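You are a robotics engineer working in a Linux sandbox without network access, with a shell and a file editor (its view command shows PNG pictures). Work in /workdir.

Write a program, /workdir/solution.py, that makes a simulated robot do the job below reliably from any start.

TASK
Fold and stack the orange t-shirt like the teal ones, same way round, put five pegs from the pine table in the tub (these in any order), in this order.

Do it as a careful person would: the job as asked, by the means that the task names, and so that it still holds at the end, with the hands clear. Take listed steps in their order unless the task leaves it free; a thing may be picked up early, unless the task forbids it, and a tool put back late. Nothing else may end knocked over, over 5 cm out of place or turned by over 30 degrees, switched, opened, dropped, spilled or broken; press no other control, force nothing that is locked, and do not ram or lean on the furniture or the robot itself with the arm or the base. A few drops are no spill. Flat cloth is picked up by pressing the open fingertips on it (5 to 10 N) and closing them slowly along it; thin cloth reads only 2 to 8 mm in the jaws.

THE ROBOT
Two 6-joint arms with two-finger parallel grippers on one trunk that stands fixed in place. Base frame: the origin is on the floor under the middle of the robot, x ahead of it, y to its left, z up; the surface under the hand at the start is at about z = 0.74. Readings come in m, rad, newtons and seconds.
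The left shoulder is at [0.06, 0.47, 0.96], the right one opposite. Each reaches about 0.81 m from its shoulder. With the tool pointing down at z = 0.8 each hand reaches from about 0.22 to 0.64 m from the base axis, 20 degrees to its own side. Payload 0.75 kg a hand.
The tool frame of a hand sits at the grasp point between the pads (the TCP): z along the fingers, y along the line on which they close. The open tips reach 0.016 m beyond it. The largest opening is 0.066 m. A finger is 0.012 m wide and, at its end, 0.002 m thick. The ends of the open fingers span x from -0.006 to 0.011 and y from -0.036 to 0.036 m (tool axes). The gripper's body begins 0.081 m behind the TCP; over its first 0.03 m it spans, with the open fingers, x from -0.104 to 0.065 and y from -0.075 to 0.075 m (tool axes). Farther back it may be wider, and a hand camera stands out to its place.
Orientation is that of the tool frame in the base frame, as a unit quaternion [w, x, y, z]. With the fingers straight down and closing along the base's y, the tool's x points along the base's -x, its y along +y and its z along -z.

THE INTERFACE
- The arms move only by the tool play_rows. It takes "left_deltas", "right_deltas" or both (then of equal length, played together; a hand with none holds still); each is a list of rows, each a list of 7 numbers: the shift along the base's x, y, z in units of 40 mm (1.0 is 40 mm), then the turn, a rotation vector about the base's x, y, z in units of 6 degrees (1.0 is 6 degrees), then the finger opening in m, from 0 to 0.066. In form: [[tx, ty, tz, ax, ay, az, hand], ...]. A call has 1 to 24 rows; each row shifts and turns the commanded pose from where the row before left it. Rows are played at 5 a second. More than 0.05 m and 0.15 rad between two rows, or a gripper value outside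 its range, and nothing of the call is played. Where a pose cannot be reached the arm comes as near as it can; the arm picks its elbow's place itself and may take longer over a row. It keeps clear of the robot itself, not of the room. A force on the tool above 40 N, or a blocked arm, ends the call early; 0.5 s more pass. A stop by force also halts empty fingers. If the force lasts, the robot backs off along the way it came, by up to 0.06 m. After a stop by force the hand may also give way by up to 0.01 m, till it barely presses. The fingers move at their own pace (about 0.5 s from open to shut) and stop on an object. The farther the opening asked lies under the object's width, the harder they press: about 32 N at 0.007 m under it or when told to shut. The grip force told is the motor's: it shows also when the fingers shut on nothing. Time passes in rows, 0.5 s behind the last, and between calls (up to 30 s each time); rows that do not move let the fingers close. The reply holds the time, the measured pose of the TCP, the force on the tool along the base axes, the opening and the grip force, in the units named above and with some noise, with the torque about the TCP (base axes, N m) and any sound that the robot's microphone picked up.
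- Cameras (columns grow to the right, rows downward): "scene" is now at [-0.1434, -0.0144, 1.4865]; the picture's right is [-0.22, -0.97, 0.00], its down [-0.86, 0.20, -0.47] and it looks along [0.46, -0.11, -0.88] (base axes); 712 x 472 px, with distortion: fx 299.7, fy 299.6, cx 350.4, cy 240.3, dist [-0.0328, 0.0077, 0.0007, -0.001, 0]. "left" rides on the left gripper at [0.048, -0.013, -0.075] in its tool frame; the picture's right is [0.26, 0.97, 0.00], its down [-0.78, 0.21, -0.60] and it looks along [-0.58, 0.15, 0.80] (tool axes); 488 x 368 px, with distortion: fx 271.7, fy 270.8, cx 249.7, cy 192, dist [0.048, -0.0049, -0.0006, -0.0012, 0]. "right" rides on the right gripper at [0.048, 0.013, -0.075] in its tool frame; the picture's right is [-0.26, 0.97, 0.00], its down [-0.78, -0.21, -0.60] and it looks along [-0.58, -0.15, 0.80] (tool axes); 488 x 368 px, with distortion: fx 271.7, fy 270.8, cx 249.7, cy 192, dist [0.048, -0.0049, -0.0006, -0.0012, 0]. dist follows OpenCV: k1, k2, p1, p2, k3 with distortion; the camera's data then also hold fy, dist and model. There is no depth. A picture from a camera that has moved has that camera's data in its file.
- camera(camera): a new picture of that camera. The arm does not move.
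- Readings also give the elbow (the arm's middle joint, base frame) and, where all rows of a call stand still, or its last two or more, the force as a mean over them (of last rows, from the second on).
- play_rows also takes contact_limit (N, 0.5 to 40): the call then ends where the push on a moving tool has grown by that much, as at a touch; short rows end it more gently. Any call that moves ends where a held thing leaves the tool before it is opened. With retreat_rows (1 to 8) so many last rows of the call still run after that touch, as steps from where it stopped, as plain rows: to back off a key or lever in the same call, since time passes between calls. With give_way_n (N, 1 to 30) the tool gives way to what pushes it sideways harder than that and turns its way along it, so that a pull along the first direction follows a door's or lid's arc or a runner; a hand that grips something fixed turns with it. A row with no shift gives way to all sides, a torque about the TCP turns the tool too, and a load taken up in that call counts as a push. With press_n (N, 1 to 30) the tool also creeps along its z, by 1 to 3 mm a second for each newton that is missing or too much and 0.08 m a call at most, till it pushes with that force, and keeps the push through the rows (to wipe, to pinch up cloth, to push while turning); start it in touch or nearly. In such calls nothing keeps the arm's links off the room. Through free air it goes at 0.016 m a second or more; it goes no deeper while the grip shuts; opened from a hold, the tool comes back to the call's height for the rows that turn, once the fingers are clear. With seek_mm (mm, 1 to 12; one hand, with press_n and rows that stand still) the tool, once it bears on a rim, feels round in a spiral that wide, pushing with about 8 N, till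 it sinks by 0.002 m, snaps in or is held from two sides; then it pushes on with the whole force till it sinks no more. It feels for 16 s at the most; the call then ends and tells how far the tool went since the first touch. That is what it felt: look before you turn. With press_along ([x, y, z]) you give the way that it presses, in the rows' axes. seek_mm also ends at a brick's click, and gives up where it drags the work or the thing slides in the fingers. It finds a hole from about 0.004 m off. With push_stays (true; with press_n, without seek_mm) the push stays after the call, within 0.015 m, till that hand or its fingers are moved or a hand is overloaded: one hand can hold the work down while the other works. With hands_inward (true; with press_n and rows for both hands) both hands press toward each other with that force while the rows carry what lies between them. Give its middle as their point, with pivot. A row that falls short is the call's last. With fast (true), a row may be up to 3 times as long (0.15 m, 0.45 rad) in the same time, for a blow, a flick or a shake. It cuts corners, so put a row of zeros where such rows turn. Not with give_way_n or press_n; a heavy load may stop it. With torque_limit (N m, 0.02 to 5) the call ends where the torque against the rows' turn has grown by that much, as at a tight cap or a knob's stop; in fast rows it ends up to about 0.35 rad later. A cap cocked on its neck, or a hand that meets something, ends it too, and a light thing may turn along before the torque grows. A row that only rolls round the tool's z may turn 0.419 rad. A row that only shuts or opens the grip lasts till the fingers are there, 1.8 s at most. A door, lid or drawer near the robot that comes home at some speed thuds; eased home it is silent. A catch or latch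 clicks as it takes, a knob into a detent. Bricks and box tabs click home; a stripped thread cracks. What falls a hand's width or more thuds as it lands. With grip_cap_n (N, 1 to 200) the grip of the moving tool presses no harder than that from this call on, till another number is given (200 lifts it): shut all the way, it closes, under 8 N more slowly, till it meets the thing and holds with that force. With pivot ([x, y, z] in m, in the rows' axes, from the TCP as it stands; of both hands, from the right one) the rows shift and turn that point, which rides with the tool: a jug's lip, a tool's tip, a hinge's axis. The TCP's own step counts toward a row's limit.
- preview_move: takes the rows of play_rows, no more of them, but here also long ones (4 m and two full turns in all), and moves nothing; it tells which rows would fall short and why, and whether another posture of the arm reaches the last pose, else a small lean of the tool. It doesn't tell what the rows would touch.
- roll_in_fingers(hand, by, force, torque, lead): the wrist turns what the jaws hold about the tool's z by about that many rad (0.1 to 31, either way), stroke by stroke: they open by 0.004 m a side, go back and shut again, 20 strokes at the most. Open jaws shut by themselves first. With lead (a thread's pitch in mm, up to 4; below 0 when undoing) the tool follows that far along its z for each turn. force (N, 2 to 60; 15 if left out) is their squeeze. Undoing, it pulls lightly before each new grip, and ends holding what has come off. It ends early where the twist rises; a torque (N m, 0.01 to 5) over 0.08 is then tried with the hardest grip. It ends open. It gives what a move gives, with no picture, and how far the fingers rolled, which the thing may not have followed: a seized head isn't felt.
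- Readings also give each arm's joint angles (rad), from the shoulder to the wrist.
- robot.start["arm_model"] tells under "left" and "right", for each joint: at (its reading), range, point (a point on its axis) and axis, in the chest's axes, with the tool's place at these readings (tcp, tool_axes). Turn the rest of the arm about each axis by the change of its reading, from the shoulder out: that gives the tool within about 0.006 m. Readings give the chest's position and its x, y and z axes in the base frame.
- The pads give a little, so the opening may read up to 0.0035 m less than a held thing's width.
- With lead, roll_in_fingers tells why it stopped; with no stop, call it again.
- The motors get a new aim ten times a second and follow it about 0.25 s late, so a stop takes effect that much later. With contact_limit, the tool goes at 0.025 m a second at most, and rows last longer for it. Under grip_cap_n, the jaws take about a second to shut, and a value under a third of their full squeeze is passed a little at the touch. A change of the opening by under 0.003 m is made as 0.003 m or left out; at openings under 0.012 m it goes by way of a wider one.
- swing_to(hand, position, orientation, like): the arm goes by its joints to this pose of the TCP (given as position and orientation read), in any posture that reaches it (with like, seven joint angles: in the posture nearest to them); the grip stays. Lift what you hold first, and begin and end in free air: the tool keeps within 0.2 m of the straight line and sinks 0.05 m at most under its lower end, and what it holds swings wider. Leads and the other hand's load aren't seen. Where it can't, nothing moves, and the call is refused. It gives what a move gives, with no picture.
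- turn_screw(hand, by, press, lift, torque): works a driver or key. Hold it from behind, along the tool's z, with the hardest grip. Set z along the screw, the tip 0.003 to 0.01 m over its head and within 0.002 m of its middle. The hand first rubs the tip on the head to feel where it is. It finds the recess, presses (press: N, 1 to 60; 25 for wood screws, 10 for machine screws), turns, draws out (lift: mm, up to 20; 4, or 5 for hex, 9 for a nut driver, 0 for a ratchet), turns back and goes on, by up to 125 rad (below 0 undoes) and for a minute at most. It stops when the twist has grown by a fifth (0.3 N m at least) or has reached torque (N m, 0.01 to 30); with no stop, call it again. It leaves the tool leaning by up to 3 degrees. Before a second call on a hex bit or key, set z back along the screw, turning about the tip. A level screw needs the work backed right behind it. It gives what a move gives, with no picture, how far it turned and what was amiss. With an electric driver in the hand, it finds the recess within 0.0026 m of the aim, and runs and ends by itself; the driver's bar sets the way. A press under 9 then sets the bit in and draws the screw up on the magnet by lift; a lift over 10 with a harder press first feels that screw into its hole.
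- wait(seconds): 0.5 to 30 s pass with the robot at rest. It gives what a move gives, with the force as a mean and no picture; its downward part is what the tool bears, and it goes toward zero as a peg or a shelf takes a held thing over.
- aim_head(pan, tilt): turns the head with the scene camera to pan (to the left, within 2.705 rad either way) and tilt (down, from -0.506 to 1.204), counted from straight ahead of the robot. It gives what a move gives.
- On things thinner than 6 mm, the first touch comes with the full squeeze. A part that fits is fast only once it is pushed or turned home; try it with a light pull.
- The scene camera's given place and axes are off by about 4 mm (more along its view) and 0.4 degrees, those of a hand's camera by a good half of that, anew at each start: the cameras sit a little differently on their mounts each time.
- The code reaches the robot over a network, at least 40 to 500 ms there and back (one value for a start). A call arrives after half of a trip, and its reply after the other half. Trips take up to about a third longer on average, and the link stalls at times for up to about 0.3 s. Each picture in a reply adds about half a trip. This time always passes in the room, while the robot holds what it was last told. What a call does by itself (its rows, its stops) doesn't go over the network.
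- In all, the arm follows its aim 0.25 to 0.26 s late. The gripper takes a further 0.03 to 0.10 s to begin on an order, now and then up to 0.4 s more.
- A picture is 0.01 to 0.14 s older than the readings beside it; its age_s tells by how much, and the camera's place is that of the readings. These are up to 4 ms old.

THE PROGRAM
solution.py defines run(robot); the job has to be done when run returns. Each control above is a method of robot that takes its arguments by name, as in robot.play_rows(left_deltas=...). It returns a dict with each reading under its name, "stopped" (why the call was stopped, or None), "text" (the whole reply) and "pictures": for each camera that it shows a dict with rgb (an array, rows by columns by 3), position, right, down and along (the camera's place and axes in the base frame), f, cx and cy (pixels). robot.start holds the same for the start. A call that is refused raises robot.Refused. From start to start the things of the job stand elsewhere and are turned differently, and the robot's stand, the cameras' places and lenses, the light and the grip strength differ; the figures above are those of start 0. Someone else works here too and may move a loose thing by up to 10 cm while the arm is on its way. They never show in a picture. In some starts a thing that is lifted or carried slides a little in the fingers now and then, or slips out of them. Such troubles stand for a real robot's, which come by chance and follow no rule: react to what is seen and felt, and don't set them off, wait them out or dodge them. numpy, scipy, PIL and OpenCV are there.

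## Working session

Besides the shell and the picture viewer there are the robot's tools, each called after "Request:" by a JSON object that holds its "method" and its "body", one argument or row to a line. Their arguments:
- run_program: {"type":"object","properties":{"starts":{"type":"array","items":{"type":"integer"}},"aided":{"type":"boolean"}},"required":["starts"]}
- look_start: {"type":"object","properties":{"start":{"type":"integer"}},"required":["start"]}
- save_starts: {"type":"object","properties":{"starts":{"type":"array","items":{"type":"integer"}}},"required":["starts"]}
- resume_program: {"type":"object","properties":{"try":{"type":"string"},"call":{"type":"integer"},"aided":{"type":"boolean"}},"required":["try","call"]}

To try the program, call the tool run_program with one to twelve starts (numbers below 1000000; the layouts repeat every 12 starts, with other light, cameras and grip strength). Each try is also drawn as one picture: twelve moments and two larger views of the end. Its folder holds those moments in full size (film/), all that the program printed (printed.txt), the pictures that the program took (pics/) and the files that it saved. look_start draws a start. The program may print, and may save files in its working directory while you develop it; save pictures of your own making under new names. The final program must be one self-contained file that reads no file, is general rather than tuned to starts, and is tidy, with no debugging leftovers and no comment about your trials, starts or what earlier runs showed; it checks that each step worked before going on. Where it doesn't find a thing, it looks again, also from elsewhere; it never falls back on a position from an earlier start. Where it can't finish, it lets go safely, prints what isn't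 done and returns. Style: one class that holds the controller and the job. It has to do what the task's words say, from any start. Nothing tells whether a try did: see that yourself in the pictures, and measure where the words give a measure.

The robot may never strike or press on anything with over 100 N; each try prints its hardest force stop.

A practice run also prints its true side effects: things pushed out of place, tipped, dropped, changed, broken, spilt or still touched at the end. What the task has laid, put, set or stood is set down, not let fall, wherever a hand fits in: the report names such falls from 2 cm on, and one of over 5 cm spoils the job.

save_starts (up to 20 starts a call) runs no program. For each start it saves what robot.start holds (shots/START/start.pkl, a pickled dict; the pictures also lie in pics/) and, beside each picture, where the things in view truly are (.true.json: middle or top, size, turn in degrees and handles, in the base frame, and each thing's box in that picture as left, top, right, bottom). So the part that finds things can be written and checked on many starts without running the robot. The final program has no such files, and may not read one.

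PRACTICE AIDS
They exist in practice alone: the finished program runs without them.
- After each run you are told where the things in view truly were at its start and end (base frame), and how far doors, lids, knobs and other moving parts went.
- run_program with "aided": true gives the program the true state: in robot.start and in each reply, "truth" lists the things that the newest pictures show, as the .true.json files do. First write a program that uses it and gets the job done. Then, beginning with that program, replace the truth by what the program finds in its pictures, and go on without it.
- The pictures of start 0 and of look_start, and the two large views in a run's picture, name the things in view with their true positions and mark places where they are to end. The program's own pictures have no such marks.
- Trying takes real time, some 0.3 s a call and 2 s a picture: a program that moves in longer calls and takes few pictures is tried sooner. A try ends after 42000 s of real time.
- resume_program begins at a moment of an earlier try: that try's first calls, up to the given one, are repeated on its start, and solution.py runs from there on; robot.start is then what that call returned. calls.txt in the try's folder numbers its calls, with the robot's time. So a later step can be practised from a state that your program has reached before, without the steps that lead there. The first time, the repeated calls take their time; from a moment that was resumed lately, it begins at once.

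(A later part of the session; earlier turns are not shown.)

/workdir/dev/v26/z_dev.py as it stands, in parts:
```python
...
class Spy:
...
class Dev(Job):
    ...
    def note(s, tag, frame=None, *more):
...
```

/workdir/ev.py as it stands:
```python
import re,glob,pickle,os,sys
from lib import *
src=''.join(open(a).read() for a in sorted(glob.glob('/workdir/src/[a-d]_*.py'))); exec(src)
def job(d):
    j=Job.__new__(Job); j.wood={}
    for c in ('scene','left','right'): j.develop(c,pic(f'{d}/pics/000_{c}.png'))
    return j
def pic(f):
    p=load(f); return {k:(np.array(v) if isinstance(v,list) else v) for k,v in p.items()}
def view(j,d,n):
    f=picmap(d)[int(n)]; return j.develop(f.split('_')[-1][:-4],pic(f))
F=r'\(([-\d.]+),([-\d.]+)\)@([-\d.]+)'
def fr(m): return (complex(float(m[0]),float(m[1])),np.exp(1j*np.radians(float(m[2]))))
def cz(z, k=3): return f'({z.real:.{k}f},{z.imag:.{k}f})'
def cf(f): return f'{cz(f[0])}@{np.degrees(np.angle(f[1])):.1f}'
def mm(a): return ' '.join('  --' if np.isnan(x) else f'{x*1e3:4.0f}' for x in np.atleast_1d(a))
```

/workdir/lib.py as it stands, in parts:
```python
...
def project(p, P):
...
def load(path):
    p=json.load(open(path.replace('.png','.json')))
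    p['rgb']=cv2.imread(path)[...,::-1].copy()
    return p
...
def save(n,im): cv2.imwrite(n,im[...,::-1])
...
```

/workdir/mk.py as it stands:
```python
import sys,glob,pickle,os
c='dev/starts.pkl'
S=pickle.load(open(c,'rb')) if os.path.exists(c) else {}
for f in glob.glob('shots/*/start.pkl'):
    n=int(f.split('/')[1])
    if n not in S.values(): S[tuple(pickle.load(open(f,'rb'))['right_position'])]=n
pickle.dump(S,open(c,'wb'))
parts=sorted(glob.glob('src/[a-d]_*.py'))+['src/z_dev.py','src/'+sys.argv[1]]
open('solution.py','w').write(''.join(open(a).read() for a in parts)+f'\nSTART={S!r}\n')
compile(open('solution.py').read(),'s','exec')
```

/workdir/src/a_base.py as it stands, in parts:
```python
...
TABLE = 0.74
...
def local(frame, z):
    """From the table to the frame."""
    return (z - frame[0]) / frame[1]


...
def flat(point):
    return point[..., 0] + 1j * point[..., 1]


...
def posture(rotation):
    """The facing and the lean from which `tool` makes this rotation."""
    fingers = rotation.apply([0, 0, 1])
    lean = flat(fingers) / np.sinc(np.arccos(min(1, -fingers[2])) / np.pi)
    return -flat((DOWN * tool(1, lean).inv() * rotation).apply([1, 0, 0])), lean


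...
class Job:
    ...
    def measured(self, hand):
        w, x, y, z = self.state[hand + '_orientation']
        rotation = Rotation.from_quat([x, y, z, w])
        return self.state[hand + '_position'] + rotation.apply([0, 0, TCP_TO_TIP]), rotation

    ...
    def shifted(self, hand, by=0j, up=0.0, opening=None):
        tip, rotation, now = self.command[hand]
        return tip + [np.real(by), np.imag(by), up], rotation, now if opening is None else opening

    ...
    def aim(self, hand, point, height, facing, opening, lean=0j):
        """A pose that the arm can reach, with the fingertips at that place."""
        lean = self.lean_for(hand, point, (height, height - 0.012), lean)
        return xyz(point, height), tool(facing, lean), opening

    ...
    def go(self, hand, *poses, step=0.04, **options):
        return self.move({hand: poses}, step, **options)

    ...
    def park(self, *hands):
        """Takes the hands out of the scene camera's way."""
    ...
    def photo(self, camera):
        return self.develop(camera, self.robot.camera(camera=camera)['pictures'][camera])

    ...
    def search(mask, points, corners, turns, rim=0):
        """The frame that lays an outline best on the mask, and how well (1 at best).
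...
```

View /tmp/a.png

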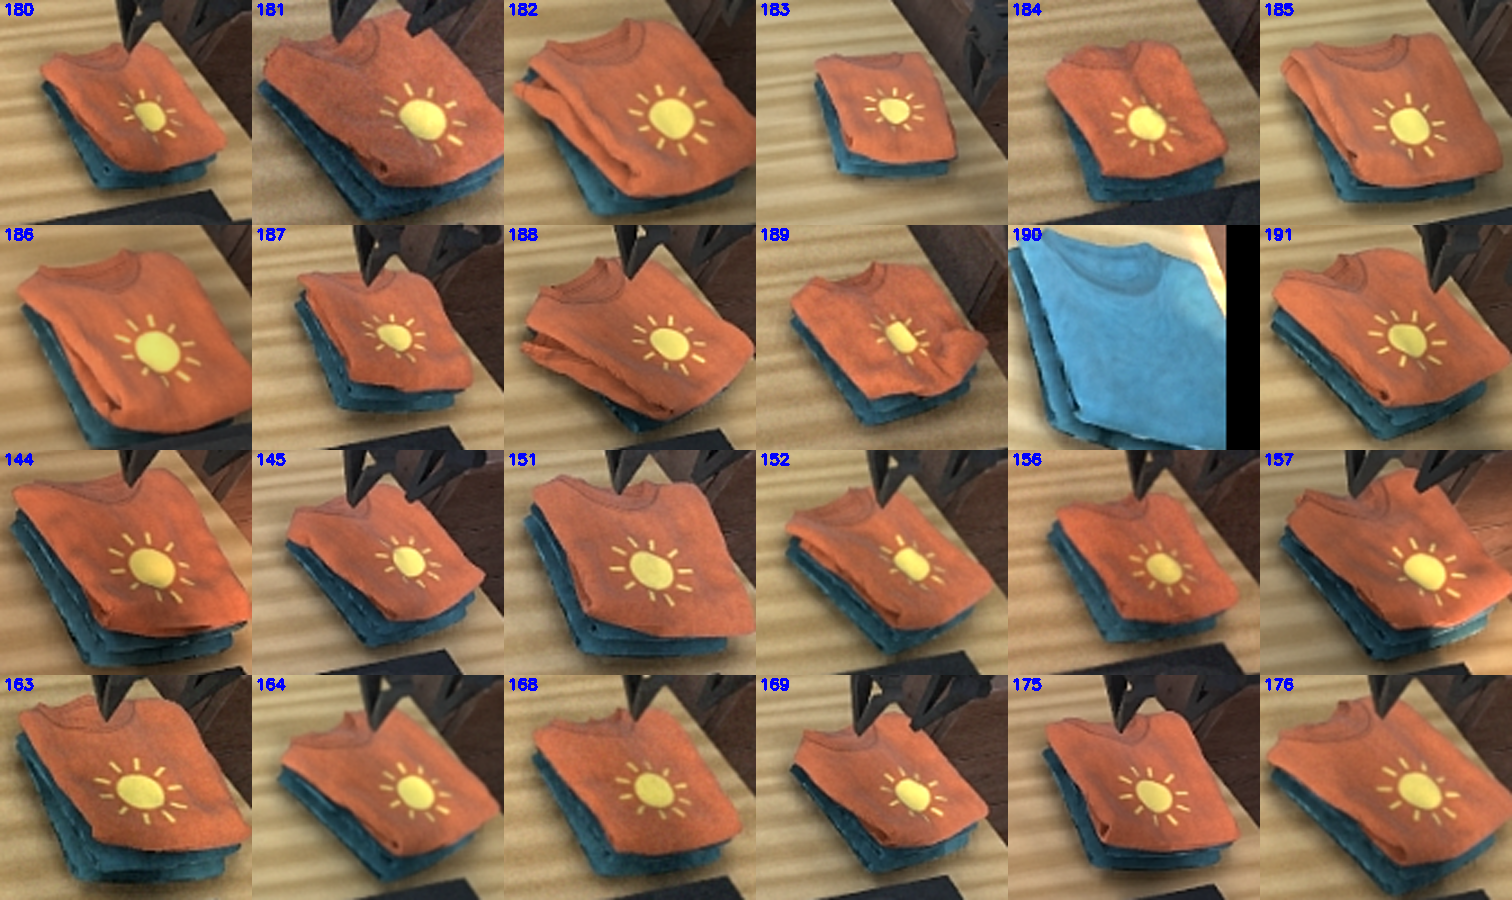

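```bash
cd /workdir && python3 hc.py 053 051; python3 q.py 053; grep -h 'CORNERS end' runs/05[35]*/log.txt | head -30; RES=0.0016 python3 sn.py /tmp/k1.png 053 all strip 12;  RES=0.0016 python3 sn.py /tmp/k2.png 053 all packet 12; python3 -c "
import cv2,numpy as np
a=np.vstack([cv2.imread(f'/tmp/k{k}.png') for k in (1,2)]);w=a.shape[1]//2
cv2.imwrite('/tmp/a.png',np.vstack([a[:,:w],a[:,w:]]))"
```

```text
053 144  82,  43  86, -56 |  81,  61  31, -48 | 103,  50  45, -54 | 103,  53  46, -53 | 103,  52  47, -55 |  36,  52  32, -60  15,   0
053 145  83,  25  50, -60 | -15,  26  25, -64 |  50,  20  65, -73 |  49,  22  68, -72 |  50,  23  71, -71 |  20,  36  63, -71  20,  21
053 151  81,  52  89, -56 | -25,  53  42, -51 |  71,  27 -21, -47 |  89,  18  26, -58 |  88,  16  27, -56 |  11,  30  35, -68   9, -14
053 152  96,  61  83, -43 | -62,  15  60, -22 |  89,  46  65, -68 |  87,  47  68, -68 |  87,  46  70, -69 |  50,  82  47, -65  21, -14
053 156  89,  47  80, -60 | -16,  50  50, -54 | 117,  -1  40, -75 | 115,  -0  43, -74 | 116,  -2  45, -74 |  20,  28  25, -60  11,   4
053 157  73,  42  45, -59 |   6,  53  47, -52 |  55,  45  63, -54 |  98,  36 113, -57 | 100,  34 118, -54 |  -1,  34  20, -95   9,   1
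053 163  83,  47  92, -57 | -50,  -4  61,  35 |  53,  13 -29, -45 |  55,  12 -25, -45 |  54,  10 -29, -37 |  23,  32  32, -75  25, -33
053 164 102,  46  76, -59 | -14,  35  38, -65 |  57,   4 -21, -48 |  58,   2 -15, -49 |  57,   1 -13, -49 |  19,  14  32, -72   1,   0
053 168  97,  47  60, -61 |  40,  40 -18, -57 | 114,  12  54, -73 | 115,   9  54, -74 | 117,   8  56, -74 |  36,  12  38, -77  10,  -7
053 169  74,  44  50, -62 | -13,  33  54, -45 |  55,  29  -1, -56 | 102,  24  55, -64 | 102,  26  56, -64 |   4,  43  31, -82  16,   9
053 175  94,  48  90, -65 | -14,  39  34, -53 |  66,  31   4, -40 |  68,  27   8, -38 |  68,  25   8, -35 |  17,  40  28, -76   9,  11
053 176  99,  56  73, -19 | -27,  41  21, -27 |  88,  15  12, -27 |  91,  12  21, -30 |  91,   9  23, -30 |  21,  11  19, -40  -1,  13
median   86,  47  78, -59 | -15,  40  40, -52 |  68,  24  26, -54 |  90,  20  44, -58 |  89,  20  46, -55 |  20,  33  32, -71 |  11,   0
051 108  87,  69  87, -53 |  -7,  68  36, -31 | 138,  49  78, -49 | 138,  49  80, -47 | 140,  43  81, -50 |  39, 101  24, -46  11, -37
051 109  83,  42  39, -72 | -36,  30  80,  19 | 124,   6  44, -82 | 126,   7  49, -81 | 126,   6  51, -82 |   8,  20  26, -88  15, -17
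051 115  94,  63  86, -57 |  32,  55 -11, -66 | 118,  26  57, -69 | 116,  28  61, -68 | 115,  19  60, -67 |  59,  38  35, -64   0, -14
051 116  87,  67  81, -49 | -51, -24  46,  49 | 137,  54  55, -54 | 138,  55  53, -54 | 142,  50  53, -55 |  28,  72  33, -56  19, -18
051 120  84,  73  91, -55 | -63,  10  70,   8 |  80,  78  37, -54 |  80,  80  40, -52 |  86,  77  40, -53 |  28,  93  11, -55  -5,  -5
051 121  86,  53  57, -65 | -62,  -9  64,  36 |  73,  42  20, -76 |  77,  44  30, -73 |  79,  44  33, -74 |  23,  42  45, -92  16,  13
051 127  83,  68  96, -56 | -57, -48   7,  74 | 139,  32  40, -63 | 136,  26  40, -61 | 138,  18  35, -63 |   9,  67  17, -62   9, -36
051 128  63,  68  11, -40 | 108,  33  40, -73 | 149, -26  41, -96 | 149, -27  44, -97 | 151, -32  45,-100 |  -8,  42  -0, -67  -1, -42
051 132  89,  57  93, -59 | -36, -32 -44,  45 |  57, -20  14,-103 |  62, -21  32,-108 |  65, -22  38,-111 |  45, -10  34,-118  14,  30
051 133  79,  47  50, -72 | -53,  31  39,  53 |  49, -56 -12, -58 |  52, -59 -14, -61 |  53, -60 -19, -63 | -14, -21 -12, -67 -10, -13
051 139  89,  70  84, -55 | -54, -32  27,  53 |  73,   4 -43, -64 |  78,   4 -32, -76 |  80,   0 -33, -78 |   0,  72  -3, -71 -10, -21
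051 140  92,  69  94, -59 | -71,  -3  52,  55 | 111,  52  29, -74 | 119,  48  40, -77 | 121,  48  43, -80 |  33,  85   3, -86   7, -16
median   87,  68  85, -56 | -52,   3  40,  41 | 115,  29  39, -67 | 117,  27  40, -70 | 118,  19  41, -71 |  25,  55  21, -67 |   8, -16
053 144  225  184   90   -4 |   -4    4    3   -8 |    3    7    6    6 |   -2   10   35    1 peak: 0.11, narrow: right: 0.011, left: 0.006
053 145  231  194   89    2 |   -4    8    1    3 |    3    6    6    3 |    4   16   34    0 peak: 0.135, narrow: right: 0.011, left: 0.006
053 151  232  193   89   -8 |    8    6   10    4 |    4   10    2    9 |   -4    4   33    1 peak: 0.11, narrow: right: 0.011, left: 0.006
053 152  234  188   88   -3 |    1    7    1   -2 |    3    8    6   11 |   -7   12   35    1 peak: 0.135, narrow: right: 0.011, left: 0.006
053 156  231  183   88   -2 |    5   -2    9  -12 |    5    9    8    3 |   -3    2   31    3 peak: 0.135, narrow: right: 0.018, left: 0.013
053 157  232  198   90   -0 |   -1    5    8   -0 |    5   12    1    1 |   -1    0   43    4 peak: 0.11, narrow: right: 0.018, left: 0.013
053 163  227  193   88   -6 |   -5   10   16  -11 |    4    8    2    4 |   -1   12   35   -7 peak: 0.135, narrow: right: 0.018, left: 0.013
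053 164  225  193   88   -2 |    2   -3    9   -4 |    2    9    5    6 |   -3   -1   30    1 peak: 0.11, narrow: right: 0.018, left: 0.013
053 168  229  190   88   -1 |    1    0    3   -2 |    3    9    8    5 |    5    8   33    5 peak: 0.11, narrow: right: 0.018, left: 0.013
053 169  228  201   89   -0 |   -3    3    4    7 |    4    9    1    5 |   11    3   34    5 peak: 0.135, narrow: right: 0.011, left: 0.006
053 175  228  191   90   -0 |    2   -2    2    0 |    3    7    9    3 |    8    6   33    1 peak: 0.11, narrow: right: 0.011, left: 0.006
053 176  226  191   89   -1 |   -2   -1   -0    3 |    3    9    6    6 |    5    3   31    3 peak: 0.135, narrow: right: 0.018, left: 0.013
        229  192   89   -1 |   -0    3    4   -1 |    3    9    6    5 |   -1    5   33    1
          3    5    1    3 |    4    4    5    6 |    1    1    3    3 |    5    5    3    3
          L    W fill  rot | over: near far r l  | stick near far r l  | neck v,u top low
   CORNERS end (0.445,-0.089,0.057) (0.449,0.091,0.049) (0.254,0.079,0.060) (0.240,-0.079,0.054)
   CORNERS end (0.252,-0.078,0.057) (0.455,-0.079,0.047) (0.422,0.111,0.040) (0.237,0.079,0.060)
   CORNERS end (0.432,-0.102,0.059) (0.451,0.082,0.046) (0.256,0.091,0.062) (0.232,-0.087,0.049)
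   CORNERS end (0.243,-0.090,0.049) (0.450,-0.102,0.044) (0.449,0.086,0.054) (0.248,0.075,0.060)
   CORNERS end (0.444,-0.081,0.053) (0.439,0.093,0.047) (0.242,0.083,0.051) (0.237,-0.075,0.049)
   CORNERS end (0.248,-0.102,0.058) (0.441,-0.103,0.054) (0.431,0.089,0.049) (0.259,0.077,0.059)
   CORNERS end (0.431,-0.103,0.038) (0.451,0.093,0.039) (0.263,0.076,0.052) (0.254,-0.086,0.052)
   CORNERS end (0.229,-0.084,0.054) (0.433,-0.094,0.057) (0.428,0.098,0.042) (0.239,0.083,0.057)
   CORNERS end (0.239,-0.097,0.048) (0.440,-0.102,0.053) (0.441,0.080,0.045) (0.242,0.070,0.057)
   CORNERS end (0.251,-0.091,0.053) (0.450,-0.095,0.055) (0.432,0.095,0.045) (0.248,0.068,0.058)
   CORNERS end (0.434,-0.081,0.061) (0.438,0.099,0.047) (0.238,0.094,0.053) (0.236,-0.077,0.055)
   CORNERS end (0.226,-0.080,0.055) (0.433,-0.084,0.050) (0.427,0.104,0.036) (0.236,0.091,0.050)
   CORNERS end (0.235,-0.086,0.057) (0.447,-0.078,0.049) (0.418,0.108,0.051) (0.225,0.061,0.055)
   CORNERS end (0.248,-0.086,0.061) (0.446,-0.090,0.060) (0.437,0.094,0.053) (0.248,0.081,0.069)
   CORNERS end (0.239,-0.108,0.053) (0.441,-0.095,0.045) (0.394,0.114,0.038) (0.224,0.061,0.048)
   CORNERS end (0.450,-0.085,0.053) (0.446,0.092,0.040) (0.240,0.083,0.063) (0.223,-0.065,0.048)
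   CORNERS end (0.241,-0.078,0.057) (0.430,-0.075,0.054) (0.423,0.104,0.034) (0.236,0.084,0.060)
   CORNERS end (0.420,-0.087,0.059) (0.412,0.120,0.049) (0.221,0.089,0.061) (0.217,-0.079,0.052)
   CORNERS end (0.226,-0.100,0.047) (0.435,-0.100,0.046) (0.423,0.097,0.041) (0.227,0.069,0.054)
   CORNERS end (0.446,-0.094,0.040) (0.455,0.093,0.046) (0.262,0.088,0.065) (0.238,-0.078,0.045)
   CORNERS end (0.240,-0.071,0.058) (0.443,-0.073,0.048) (0.425,0.128,0.041) (0.225,0.098,0.056)
   CORNERS end (0.243,-0.096,0.063) (0.416,-0.101,0.045) (0.424,0.096,0.046) (0.241,0.096,0.058)
   CORNERS end (0.244,-0.086,0.050) (0.453,-0.070,0.047) (0.442,0.106,0.046) (0.247,0.094,0.065)
```

View /tmp/a.png

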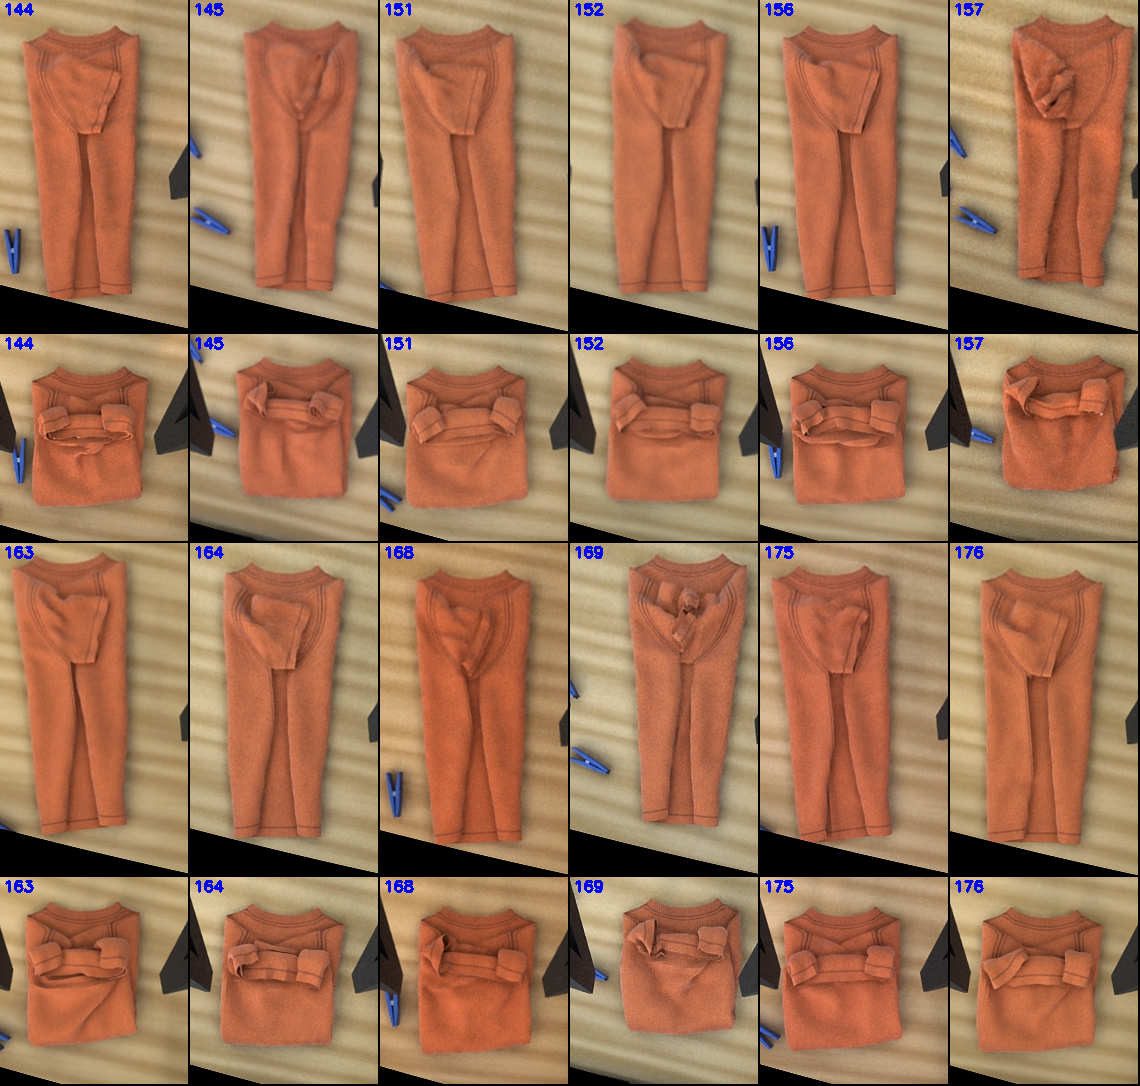

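```bash
cd /workdir && cat > hv.py <<'E'
# hv.py prefixes : hem width, where the hands laid it, and where the corners ended
from ev import *
P3=lambda l:[np.array(eval(x)) for x in re.findall(r'\([-\d.]+,[-\d.]+,[-\d.]+\)',l)]
for p in sys.argv[1:]:
  for d in sorted(glob.glob(f'runs/{p}_start*'),key=lambda s:int(s.split('start')[1])):
    L=open(d+'/log.txt').read().split('\n')
    i=[k for k,l in enumerate(L) if 'SHIRT strip' in l]
    if not i or not any('SHIRT pat' in l for l in L): continue
    i=i[-1]; fl=[l for l in L[:i] if 'FIND' in l][-1]; s=eval(re.search(r'\[.*\]',fl).group(0)); f0=fr(re.search(F,fl).groups())
    k=next(k for k,l in enumerate(L) if 'SHIRT packet' in l); fl=[l for l in L[:k] if 'FIND' in l and 'orange' in l][-1]; f1=fr(re.search(F,fl).groups()); s1=eval(re.search(r'\[.*\]',fl).group(0))
    tip=lambda l:complex(*eval(re.search(r'tip=(\S+)',l).group(1))[:2])
    g=[local(f0,tip(l)).imag for l in [l for l in L[i:k] if l.startswith('take_hem')][-2:]]
    H=[l for l in L[i:k] if l.startswith('lay_hem')][-2:]; h=[local(f1,tip(l)).imag for l in H]
    q=P3(L[k]); e=P3(next(l for l in L if 'SHIRT pat' in l)); c=P3(next(l for l in L if 'CORNERS end' in l))
    print(p,d[-3:],'half',int(94.5+s[0]+s[1]),'top',int(94.5+s[0]),'| grip',mm(g),'| laid',mm(h),'d',mm(h[0]-h[1]),'| pk',int(94.5+s1[0]),mm([q[1][1],q[0][1]]),'| end r,l',mm([e[1][1],e[0][1]]),'z',mm([e[1][2],e[0][2]]),'box',mm([min(x[1] for x in c),max(x[1] for x in c)]), '!!' if any('!!' in l for l in L[i:k]) else '')
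E
python3 hv.py 051 053 055; grep -h '!!' runs/05[135]*/log.txt | cut -c1-200 | sort | uniq -c | sort -rn | head
```

```text
051 108 half 74 top 91 | grip   60  -64 | laid   49  -73 d  122 | pk 91   52  -70 | end r,l  -78   69 z   48   51 box  -93   83 
051 109 half 63 top 96 | grip   40  -62 | laid   14  -81 d   95 | pk 88   53  -61 | end r,l -103    4 z   49   49 box -113   81 
051 115 half 74 top 92 | grip   68  -72 | laid   61  -81 d  142 | pk 90   48  -72 | end r,l  -76   28 z   47   48 box -106   81 
051 116 half 66 top 91 | grip   61  -66 | laid   52  -75 d  127 | pk 86   41  -75 | end r,l  -71   56 z   49   47 box -102   85 
051 120 half 67 top 97 | grip   64  -61 | laid   57  -71 d  128 | pk 92   56  -72 | end r,l  -60   89 z   48   46 box  -86  103 
051 121 half 63 top 97 | grip   50  -49 | laid   36  -64 d  100 | pk 90   55  -63 | end r,l  -81   54 z   48   48 box -109   78 
051 127 half 69 top 92 | grip   65  -60 | laid   54  -74 d  129 | pk 88   48  -76 | end r,l  -94   32 z   43   47 box -103   95 
051 128 half 68 top 90 | grip   62  -65 | laid   55  -76 d  131 | pk 87   33  -75 | end r,l -108   -2 z   23   47 box -122   79 
051 132 half 68 top 90 | grip   56  -61 | laid   48  -69 d  118 | pk 86   53  -63 | end r,l  -91   14 z   53   51 box -106   77 
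051 133 half 58 top 95 | grip   52  -47 | laid   27  -63 d   90 | pk 90   67  -52 | end r,l  -81  -35 z   35   53 box  -93   76 
051 139 half 74 top 94 | grip   68  -61 | laid   57  -70 d  127 | pk 91   51  -74 | end r,l  -92   51 z   52   51 box  -98   87 
051 140 half 70 top 94 | grip   63  -68 | laid   59  -77 d  135 | pk 89   51  -77 | end r,l -102   71 z   51   48 box -117   77 
053 144 half 64 top 94 | grip   59  -52 | laid   43  -54 d   97 | pk 87   45  -54 | end r,l  -60   52 z   48   46 box  -89   91 
053 145 half 59 top 97 | grip   57  -42 | laid   32  -47 d   79 | pk 87   61  -24 | end r,l  -55   55 z   47   54 box  -79  111 
053 151 half 70 top 94 | grip   63  -69 | laid   51  -66 d  117 | pk 92   49  -59 | end r,l  -80   17 z   48   48 box -102   91 
053 152 half 69 top 91 | grip   61  -70 | laid   52  -66 d  118 | pk 87   40  -64 | end r,l  -76   71 z   47   53 box -102   86 
053 156 half 71 top 94 | grip   65  -60 | laid   41  -53 d   93 | pk 90   54  -53 | end r,l  -56   32 z   48   49 box  -81   93 
053 157 half 68 top 99 | grip   50  -58 | laid   15  -53 d   67 | pk 93   48  -53 | end r,l  -94   35 z   52   48 box -103   89 
053 163 half 64 top 88 | grip   64  -52 | laid   43  -40 d   83 | pk 83   47  -57 | end r,l -103    2 z   33   48 box -103   93 
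053 164 half 66 top 96 | grip   64  -60 | laid   44  -47 d   91 | pk 90   54  -51 | end r,l  -72   14 z   48   48 box  -94   98 
053 168 half 68 top 94 | grip   53  -69 | laid   23  -58 d   81 | pk 88   43  -65 | end r,l  -83    6 z   47   55 box -102   80 
053 169 half 57 top 97 | grip   47  -50 | laid   17  -53 d   70 | pk 91   54  -52 | end r,l  -74   52 z   46   49 box  -95   95 
053 175 half 69 top 93 | grip   68  -59 | laid   55  -58 d  113 | pk 90   58  -55 | end r,l  -66   50 z   48   49 box  -81   99 
053 176 half 72 top 96 | grip   68  -63 | laid   44  -56 d  100 | pk 93   13  -62 | end r,l  -28   23 z   56   48 box  -84  104 
055 180 half 82 top 91 | grip   75  -74 | laid   50  -74 d  124 | pk 88   54  -70 | end r,l  -48   68 z   47   49 box  -86  108 
055 181 half 62 top 100 | grip   52  -47 | laid   16  -64 d   80 | pk 91   49  -48 | end r,l  -56   71 z   47   49 box  -90   94 
055 182 half 78 top 91 | grip   71  -70 | laid   43  -72 d  115 | pk 93   64  -59 | end r,l  -76  106 z   48   36 box -108  114 
055 183 half 68 top 86 | grip   60  -60 | laid   30  -60 d   89 | pk 86   52  -57 | end r,l  -70   51 z   47   54 box  -85   92 
055 184 half 69 top 92 | grip   61  -56 | laid   29  -67 d   96 | pk 89   43  -62 | end r,l  -39   30 z   47   47 box  -78  104 
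055 185 half 80 top 97 | grip   69  -67 | laid   41  -79 d  120 | pk 95   61  -57 | end r,l  -65  115 z   48   46 box  -87  120 
055 186 half 67 top 94 | grip   57  -69 | laid   32  -65 d   96 | pk 89   42  -52 | end r,l  -74   30 z   48   48 box -100   97 
055 187 half 72 top 90 | grip   73  -60 | laid   49  -58 d  107 | pk 87   35  -69 | end r,l  -60   41 z   46   60 box  -94   93 
055 188 half 75 top 99 | grip   78  -62 | laid   65  -60 d  124 | pk 96   60  -53 | end r,l  -39  135 z   48   15 box  -73  128 
055 189 half 93 top 104 | grip   95  -88 | laid   75  -91 d  167 | pk 106   45  -66 | end r,l  -56   31 z   49   58 box -101   96 
055 191 half 79 top 97 | grip   86  -65 | laid   69  -66 d  135 | pk 95   68  -70 | end r,l  -77   45 z   48   56 box  -86  106 
```

```bash
cd /workdir && head -18 runs/055_start190/calls.txt | cut -c1-150; grep -h -m1 'SHIRT side' runs/05[35]*/log.txt runs/047_start62/log.txt runs/045_start63/log.txt runs/044_start62/log.txt | cut -c1-170; cat > src/vt.py <<'E'
BASE = {}
def run(robot):
    s = Dev(Spy(robot))
    s.photo('scene'); s.photo('right')
E
python3 mk.py vt.py
```

```text
1 3.5 s play_rows
2 5.0 s aim_head
3 5.4 s camera
4 9.3 s play_rows
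5 9.7 s camera
6 11.3 s play_rows
7 12.4 s play_rows
8 14.9 s play_rows
9 16.5 s play_rows
10 17.8 s play_rows
11 18.9 s play_rows
12 22.4 s play_rows
13 24.0 s play_rows
14 25.4 s play_rows
15 27.1 s play_rows
16 31.0 s play_rows
17 31.3 s camera
18 31.9 s camera
   SHIRT side own (0.032,-0.049,0.013) (0.011,0.163,0.002) (0.356,0.248,0.002) (0.377,0.064,0.015) neck (0.443,-0.004,0.002) top 0.028 mid (0.245,0.035,0.005)
   SHIRT side own (0.019,-0.067,0.008) (0.007,0.171,0.002) (0.353,0.257,0.002) (0.376,0.033,0.011) neck (0.438,0.003,0.002) top 0.034 mid (0.240,0.034,0.005)
   SHIRT side own (0.027,-0.056,0.020) (0.008,0.161,0.002) (0.353,0.247,0.002) (0.372,0.059,0.015) neck (0.440,-0.005,0.002) top 0.031 mid (0.242,0.031,0.005)
   SHIRT side own (0.033,-0.067,0.015) (0.015,0.160,0.002) (0.359,0.248,0.002) (0.379,0.054,0.015) neck (0.448,-0.003,0.002) top 0.029 mid (0.250,0.030,0.005)
   SHIRT side own (0.026,-0.062,0.015) (0.007,0.164,0.002) (0.353,0.251,0.002) (0.365,0.061,0.014) neck (0.438,-0.001,0.002) top 0.029 mid (0.240,0.034,0.005)
   SHIRT side own (0.022,-0.086,0.007) (0.016,0.159,0.002) (0.359,0.242,0.002) (0.363,0.045,0.014) neck (0.443,-0.006,0.002) top 0.027 mid (0.245,0.022,0.004)
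   SHIRT side own (0.046,-0.038,0.021) (0.024,0.166,0.002) (0.369,0.253,0.001) (0.386,0.077,0.013) neck (0.456,0.000,0.002) top 0.029 mid (0.259,0.039,0.005)
   SHIRT side own (0.024,-0.056,0.018) (0.008,0.168,0.002) (0.354,0.252,0.002) (0.372,0.053,0.015) neck (0.439,-0.002,0.002) top 0.029 mid (0.241,0.034,0.005)
   SHIRT side own (0.023,-0.070,0.018) (0.008,0.155,0.002) (0.353,0.238,0.002) (0.369,0.047,0.011) neck (0.438,-0.016,0.002) top 0.029 mid (0.240,0.021,0.005)
   SHIRT side own (0.033,-0.068,0.015) (0.016,0.162,0.002) (0.360,0.251,0.002) (0.384,0.031,0.013) neck (0.449,-0.001,0.002) top 0.035 mid (0.249,0.029,0.005)
   SHIRT side own (0.025,-0.060,0.017) (0.011,0.166,0.002) (0.356,0.250,0.002) (0.366,0.063,0.016) neck (0.441,-0.004,0.002) top 0.028 mid (0.242,0.033,0.005)
   SHIRT side own (0.017,-0.060,0.018) (0.002,0.166,0.002) (0.347,0.251,0.002) (0.360,0.058,0.015) neck (0.431,-0.000,0.002) top 0.029 mid (0.234,0.034,0.005)
   SHIRT side own (0.010,-0.079,0.008) (-0.000,0.163,0.002) (0.346,0.250,0.002) (0.350,0.046,0.017) neck (0.432,-0.002,0.002) top 0.028 mid (0.232,0.028,0.004)
   SHIRT side own (0.025,-0.069,0.008) (0.010,0.167,0.002) (0.357,0.254,0.002) (0.382,0.019,0.005) neck (0.445,0.002,0.002) top 0.035 mid (0.244,0.032,0.005)
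   SHIRT side own (0.004,-0.093,0.008) (0.002,0.163,0.002) (0.349,0.245,0.002) (0.340,0.049,0.013) neck (0.433,-0.008,0.002) top 0.026 mid (0.232,0.024,0.004)
   SHIRT side own (0.020,-0.074,0.013) (0.010,0.164,0.002) (0.357,0.248,0.002) (0.361,0.060,0.015) neck (0.441,-0.004,0.002) top 0.029 mid (0.242,0.030,0.005)
   SHIRT side own (0.031,-0.044,0.020) (0.013,0.170,0.002) (0.359,0.256,0.002) (0.372,0.068,0.017) neck (0.444,0.003,0.002) top 0.030 mid (0.247,0.040,0.005)
   SHIRT side own (0.011,-0.068,0.013) (-0.001,0.170,0.002) (0.345,0.255,0.002) (0.357,0.052,0.014) neck (0.430,0.002,0.002) top 0.029 mid (0.232,0.034,0.005)
   SHIRT side own (0.031,-0.066,0.020) (0.015,0.159,0.002) (0.360,0.246,0.002) (0.376,0.052,0.016) neck (0.447,-0.006,0.002) top 0.029 mid (0.249,0.027,0.005)
   SHIRT side own (0.028,-0.053,0.020) (0.009,0.167,0.002) (0.354,0.254,0.002) (0.371,0.071,0.014) neck (0.441,0.003,0.002) top 0.031 mid (0.243,0.039,0.005)
   SHIRT side own (0.022,-0.065,0.012) (0.009,0.174,0.002) (0.355,0.259,0.002) (0.374,0.036,0.010) neck (0.442,0.007,0.002) top 0.028 mid (0.243,0.035,0.005)
   SHIRT side own (0.002,-0.102,0.006) (0.001,0.164,0.002) (0.349,0.244,0.002) (0.340,0.031,0.014) neck (0.431,-0.006,0.002) top 0.022 mid (0.231,0.021,0.004)
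   SHIRT side own (0.027,-0.036,0.021) (0.009,0.175,0.002) (0.354,0.259,0.002) (0.288,0.032,0.034) neck (0.439,0.006,0.002) top 0.045 mid (0.238,0.049,0.006)
   SHIRT side own (0.016,-0.074,0.011) (0.007,0.168,0.002) (0.351,0.253,0.001) (0.356,0.064,0.013) neck (0.437,0.000,0.002) top 0.027 mid (0.238,0.033,0.005)
   SHIRT side own (0.021,-0.065,0.016) (0.002,0.165,0.002) (0.349,0.250,0.002) (0.278,-0.028,0.036) neck (0.435,0.002,0.002) top 0.041 mid (0.233,0.035,0.006)
   SHIRT side own (0.017,-0.058,0.017) (-0.000,0.168,0.002) (0.347,0.253,0.002) (0.343,0.097,0.015) neck (0.431,-0.000,0.002) top 0.029 mid (0.232,0.042,0.005)
   SHIRT side own (0.014,-0.077,0.012) (0.002,0.165,0.002) (0.349,0.250,0.002) (0.343,0.078,0.014) neck (0.434,-0.000,0.002) top 0.028 mid (0.234,0.034,0.004)
```

Request:
{"method": "resume_program", "body": {
  "try": "055_start190",
  "call": 12,
  "aided": true
}}

```text
start 190: the program ran to its end; ended at 24 s after 2 calls; force stops 0; side effects: orange tee is still touched; picture: runs/056_start190/film.png
truly, at the start (base frame, m): orange t-shirt middle [0.488, -0.175, 0.742], its own corners (two of the hem, then the upper outer ends) [[0.275, -0.364, 0.742], [0.24, -0.033, 0.742], [0.576, 0.088, 0.743], [0.628, -0.414, 0.743]], the middle of its top edge [0.69, -0.153, 0.742], 100% lying open; peg middle [0.234, 0.299, 0.748], turned -171.0 degrees; peg tub top [0.745, 0.326, 0.744], turned 103.0 degrees; peg middle [0.57, 0.427, 0.748], turned 174.0 degrees; peg middle [0.42, 0.201, 0.748], turned -153.0 degrees; peg middle [0.536, 0.246, 0.748], turned -16.0 degrees; peg middle [0.606, 0.146, 0.748], turned -41.0 degrees; tub middle [0.745, 0.326, 0.762], turned 103.0 degrees
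truly, at the end (base frame, m): orange t-shirt middle [0.489, -0.149, 0.745], its own corners (two of the hem, then the upper outer ends) [[0.278, -0.271, 0.757], [0.245, -0.036, 0.742], [0.58, 0.082, 0.742], [0.613, -0.142, 0.783]], the middle of its top edge [0.69, -0.161, 0.742], 78% lying open; peg middle [0.234, 0.299, 0.748], turned -171.0 degrees; peg tub top [0.745, 0.326, 0.744], turned 103.0 degrees; peg middle [0.57, 0.427, 0.748], turned 174.0 degrees; peg middle [0.42, 0.201, 0.748], turned -153.0 degrees; peg middle [0.536, 0.246, 0.748], turned -16.0 degrees; peg middle [0.606, 0.146, 0.748], turned -41.0 degrees
```

```bash
cd /workdir && cat > src/vt.py <<'E'
BASE = {}
def run(robot):
    s = Dev(Spy(robot))
    frame, side, lag = (0.254-0.211j, np.exp(0.1j)), -1, np.array([0.009, 0.002, 0.007])
    tip, rot = s.measured('right'); s.command['right'] = s.sent['right'] = (tip + lag, rot, 0)
    goal, over = flat(tip + lag), -1j * side * frame[1]; facing, lean = posture(rot)
    def leaving(on, rise, opening):
        return s.aim('right', goal + over * (0.04 * np.exp(0.3j * side) + on), height + rise, facing, opening, lean)
    def look(): s.photo('right'); s.photo('scene'); s.note('x', frame)
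    look()
    s.go('right', s.shifted('right', up=0.0035, opening=0.012)); look()
    height = s.command['right'][0][2] - TABLE
    s.go('right', leaving(0, 0.002, 0.012), step=0.02); look()
    s.go('right', leaving(0.008, 0.012, 0.03), leaving(0.016, 0.024, 0.05), leaving(0.02, 0.07, 0.05), step=0.025); look()
E
python3 mk.py vt.py; cat > rv.py <<'E'
# rv.py dir x y : pairs of hand and scene pictures of a resumed test
from ev import *
d=sorted(glob.glob('runs/*'))[-1]; x,y=map(float,sys.argv[1:3]); print(d); print(''.join(l for l in open(d+'/log.txt') if 'SHIRT' in l or 'FIND' in l or 'tip=' in l))
R=[f for f in sorted(glob.glob(d+'/pics/*_right.png')) if '/000_' not in f]; S=[f for f in sorted(glob.glob(d+'/pics/*_scene.png')) if '/000_' not in f]
n=int(sys.argv[3]) if len(sys.argv)>3 else 4
a=[cv2.resize(load(f)['rgb'],(380,286)) for f in R[-n:]]; b=[]
for f in S[-n:]:
    p=load(f); c=project(p,[x,y,0.76]).astype(int); b.append(cv2.resize(p['rgb'][c[1]-60:c[1]+60,c[0]-80:c[0]+80],(380,286),interpolation=cv2.INTER_CUBIC))
save('/tmp/a.png',np.clip(np.vstack([np.hstack(a),np.hstack(b)])*1.3,0,255).astype(np.uint8))
E
```

```text
(no output)
```

Request:
{"method": "resume_program", "body": {
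  "try": "055_start190",
  "call": 12,
  "aided": true
}}

```text
start 190: the program ran to its end; ended at 32 s after 11 calls; force stops 0; side effects: orange tee is still touched; picture: runs/057_start190/film.png
truly, at the start (base frame, m): orange t-shirt middle [0.488, -0.175, 0.742], its own corners (two of the hem, then the upper outer ends) [[0.275, -0.364, 0.742], [0.24, -0.033, 0.742], [0.576, 0.088, 0.743], [0.628, -0.414, 0.743]], the middle of its top edge [0.69, -0.153, 0.742], 100% lying open; peg middle [0.234, 0.299, 0.748], turned -171.0 degrees; peg tub top [0.745, 0.326, 0.744], turned 103.0 degrees; peg middle [0.57, 0.427, 0.748], turned 174.0 degrees; peg middle [0.42, 0.201, 0.748], turned -153.0 degrees; peg middle [0.536, 0.246, 0.748], turned -16.0 degrees; peg middle [0.606, 0.146, 0.748], turned -41.0 degrees; tub middle [0.745, 0.326, 0.762], turned 103.0 degrees
truly, at the end (base frame, m): orange t-shirt middle [0.487, -0.137, 0.749], its own corners (two of the hem, then the upper outer ends) [[0.284, -0.274, 0.754], [0.243, -0.037, 0.742], [0.571, 0.091, 0.742], [0.613, -0.112, 0.825]], the middle of its top edge [0.686, -0.14, 0.742], 76% lying open; peg middle [0.234, 0.299, 0.748], turned -171.0 degrees; peg tub top [0.745, 0.326, 0.744], turned 103.0 degrees; peg middle [0.57, 0.427, 0.748], turned 174.0 degrees; peg middle [0.42, 0.201, 0.748], turned -153.0 degrees; peg middle [0.536, 0.246, 0.748], turned -16.0 degrees; peg middle [0.606, 0.146, 0.748], turned -41.0 degrees
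```

```bash
cd /workdir && python3 rv.py 0.57 -0.16
```

```text
runs/057_start190
   SHIRT x own (0.018,-0.062,0.017) (0.009,0.175,0.002) (0.354,0.259,0.002) (0.364,0.033,0.043) neck (0.439,0.006,0.002) top 0.048 mid (0.240,0.038,0.005)
run       #3 t=25/25 r tip=[0.588,-0.157,0.021] lag=[10,4,10] L=34 F=[-6,-6,-2] o=11.9 g=0 
   SHIRT x own (0.018,-0.064,0.015) (0.009,0.175,0.002) (0.354,0.259,0.002) (0.367,0.038,0.031) neck (0.439,0.006,0.002) top 0.042 mid (0.240,0.038,0.005)
run       #6 t=28/41 r tip=[0.593,-0.114,0.015] lag=[13,0,18] L=40 F=[5,3,3] o=11.9 g=0 
   SHIRT x own (0.018,-0.064,0.015) (0.009,0.175,0.002) (0.354,0.259,0.002) (0.362,0.056,0.019) neck (0.439,0.006,0.002) top 0.029 mid (0.240,0.038,0.005)
run       #9 t=30/58 r tip=[0.594,-0.095,0.08] lag=[10,0,21] L=42 F=[1,0,-8] o=50.3 g=0 
   SHIRT x own (0.024,-0.066,0.014) (0.006,0.174,0.002) (0.346,0.269,0.002) (0.367,0.063,0.085) neck (0.437,0.028,0.002) top 0.096 mid (0.239,0.050,0.009)
```

View /tmp/a.png

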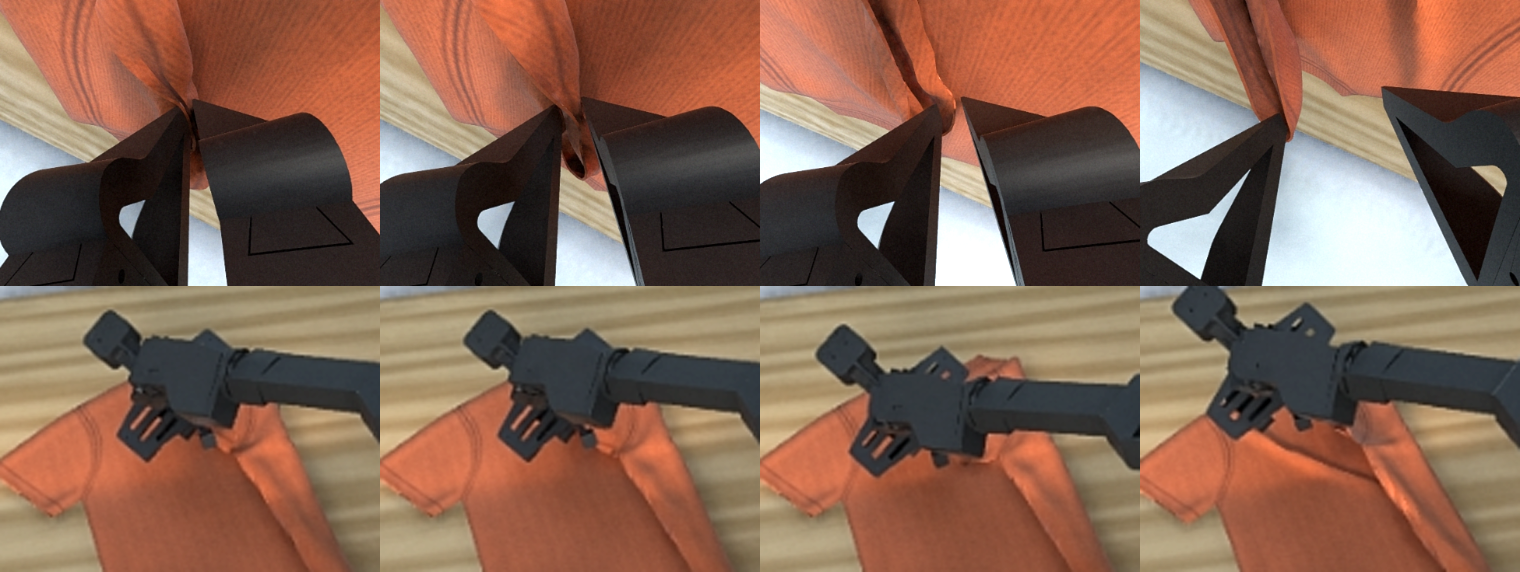

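```bash
cd /workdir && cat > src/vt.py <<'E'
BASE = {}
def run(robot):
    s = Dev(Spy(robot))
    frame, side, lag = (0.254-0.211j, np.exp(0.1j)), -1, np.array([0.009, 0.002, 0.007])
    tip, rot = s.measured('right'); s.command['right'] = s.sent['right'] = (tip + lag, rot, 0)
    goal, over = flat(tip + lag), -1j * side * frame[1]; facing, lean = posture(rot)
    def leaving(on, rise, opening, k=1):
        return s.aim('right', goal + over * (0.04 * np.exp(0.3j * side) + on), height + rise, facing, opening, lean * k)
    def look(): s.photo('right'); s.photo('scene'); s.note('x', frame)
    s.go('right', s.shifted('right', up=0.0035, opening=0.012))
    height = s.command['right'][0][2] - TABLE
    s.go('right', leaving(0, 0.002, 0.012), step=0.02); look()
    s.go('right', leaving(0.008, 0.012, 0.03, 0.3), leaving(0.016, 0.024, 0.05, -0.2), step=0.025); look()
    s.go('right', leaving(0.02, 0.07, 0.05, -0.2), step=0.025); look()
    s.park('right'); look()
E
python3 mk.py vt.py
```

```text
(no output)
```

Request:
{"method": "resume_program", "body": {
  "try": "055_start190",
  "call": 12,
  "aided": true
}}

```text
start 190: the program ran to its end; ended at 37 s after 13 calls; force stops 0; side effects: none; picture: runs/058_start190/film.png
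truly, at the start (base frame, m): orange t-shirt middle [0.488, -0.175, 0.742], its own corners (two of the hem, then the upper outer ends) [[0.275, -0.364, 0.742], [0.24, -0.033, 0.742], [0.576, 0.088, 0.743], [0.628, -0.414, 0.743]], the middle of its top edge [0.69, -0.153, 0.742], 100% lying open; peg middle [0.234, 0.299, 0.748], turned -171.0 degrees; peg tub top [0.745, 0.326, 0.744], turned 103.0 degrees; peg middle [0.57, 0.427, 0.748], turned 174.0 degrees; peg middle [0.42, 0.201, 0.748], turned -153.0 degrees; peg middle [0.536, 0.246, 0.748], turned -16.0 degrees; peg middle [0.606, 0.146, 0.748], turned -41.0 degrees; tub middle [0.745, 0.326, 0.762], turned 103.0 degrees
truly, at the end (base frame, m): orange t-shirt middle [0.487, -0.134, 0.745], its own corners (two of the hem, then the upper outer ends) [[0.287, -0.24, 0.761], [0.244, -0.036, 0.742], [0.58, 0.082, 0.742], [0.602, -0.183, 0.765]], the middle of its top edge [0.688, -0.156, 0.742], 71% lying open; peg middle [0.234, 0.299, 0.748], turned -171.0 degrees; peg tub top [0.745, 0.326, 0.744], turned 103.0 degrees; peg middle [0.57, 0.427, 0.748], turned 174.0 degrees; peg middle [0.42, 0.201, 0.748], turned -153.0 degrees; peg middle [0.536, 0.246, 0.748], turned -16.0 degrees; peg middle [0.606, 0.146, 0.748], turned -41.0 degrees; folded teal t-shirt middle [0.375, -0.564, 0.771], turned -87.0 degrees; folded teal t-shirt middle [0.375, -0.559, 0.75], turned -89.0 degrees
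```

```bash
cd /workdir && python3 rv.py 0.57 -0.16
```

```text
runs/058_start190
run       #1 t=24/11 r tip=[0.588,-0.156,0.02] lag=[10,2,11] L=34 F=[2,1,-3] o=11.9 g=0 
run       #2 t=25/20 r tip=[0.593,-0.113,0.015] lag=[13,-1,18] L=40 F=[3,3,4] o=11.9 g=0 
   SHIRT x own (0.018,-0.064,0.015) (0.009,0.175,0.002) (0.354,0.259,0.002) (0.362,0.056,0.019) neck (0.439,0.006,0.002) top 0.029 mid (0.240,0.039,0.005)
run       #5 t=28/37 r tip=[0.595,-0.103,0.034] lag=[9,5,21] L=23 F=[-4,0,-8] o=50.0 g=0 
   SHIRT x own (0.018,-0.064,0.016) (0.008,0.175,0.002) (0.354,0.259,0.002) (0.373,0.057,0.031) neck (0.437,0.011,0.002) top 0.045 mid (0.239,0.040,0.006)
run       #8 t=31/49 r tip=[0.587,-0.095,0.07] lag=[16,1,30] L=24 F=[18,10,-7] o=50.0 g=0 
   SHIRT x own (0.019,-0.064,0.015) (0.008,0.175,0.002) (0.354,0.259,0.002) (0.366,0.065,0.068) neck (0.437,0.011,0.002) top 0.078 mid (0.239,0.043,0.008)
park      #11 t=36/70 r tip=[0.249,-0.478,0.277] lag=[11,-2,3] L=0 F=[11,1,3] o=66.0 g=0 
   SHIRT x own (0.030,-0.032,0.021) (0.008,0.175,0.002) (0.354,0.259,0.002) (0.349,-0.007,0.025) neck (0.437,0.011,0.002) top 0.029 mid (0.240,0.053,0.005)
```

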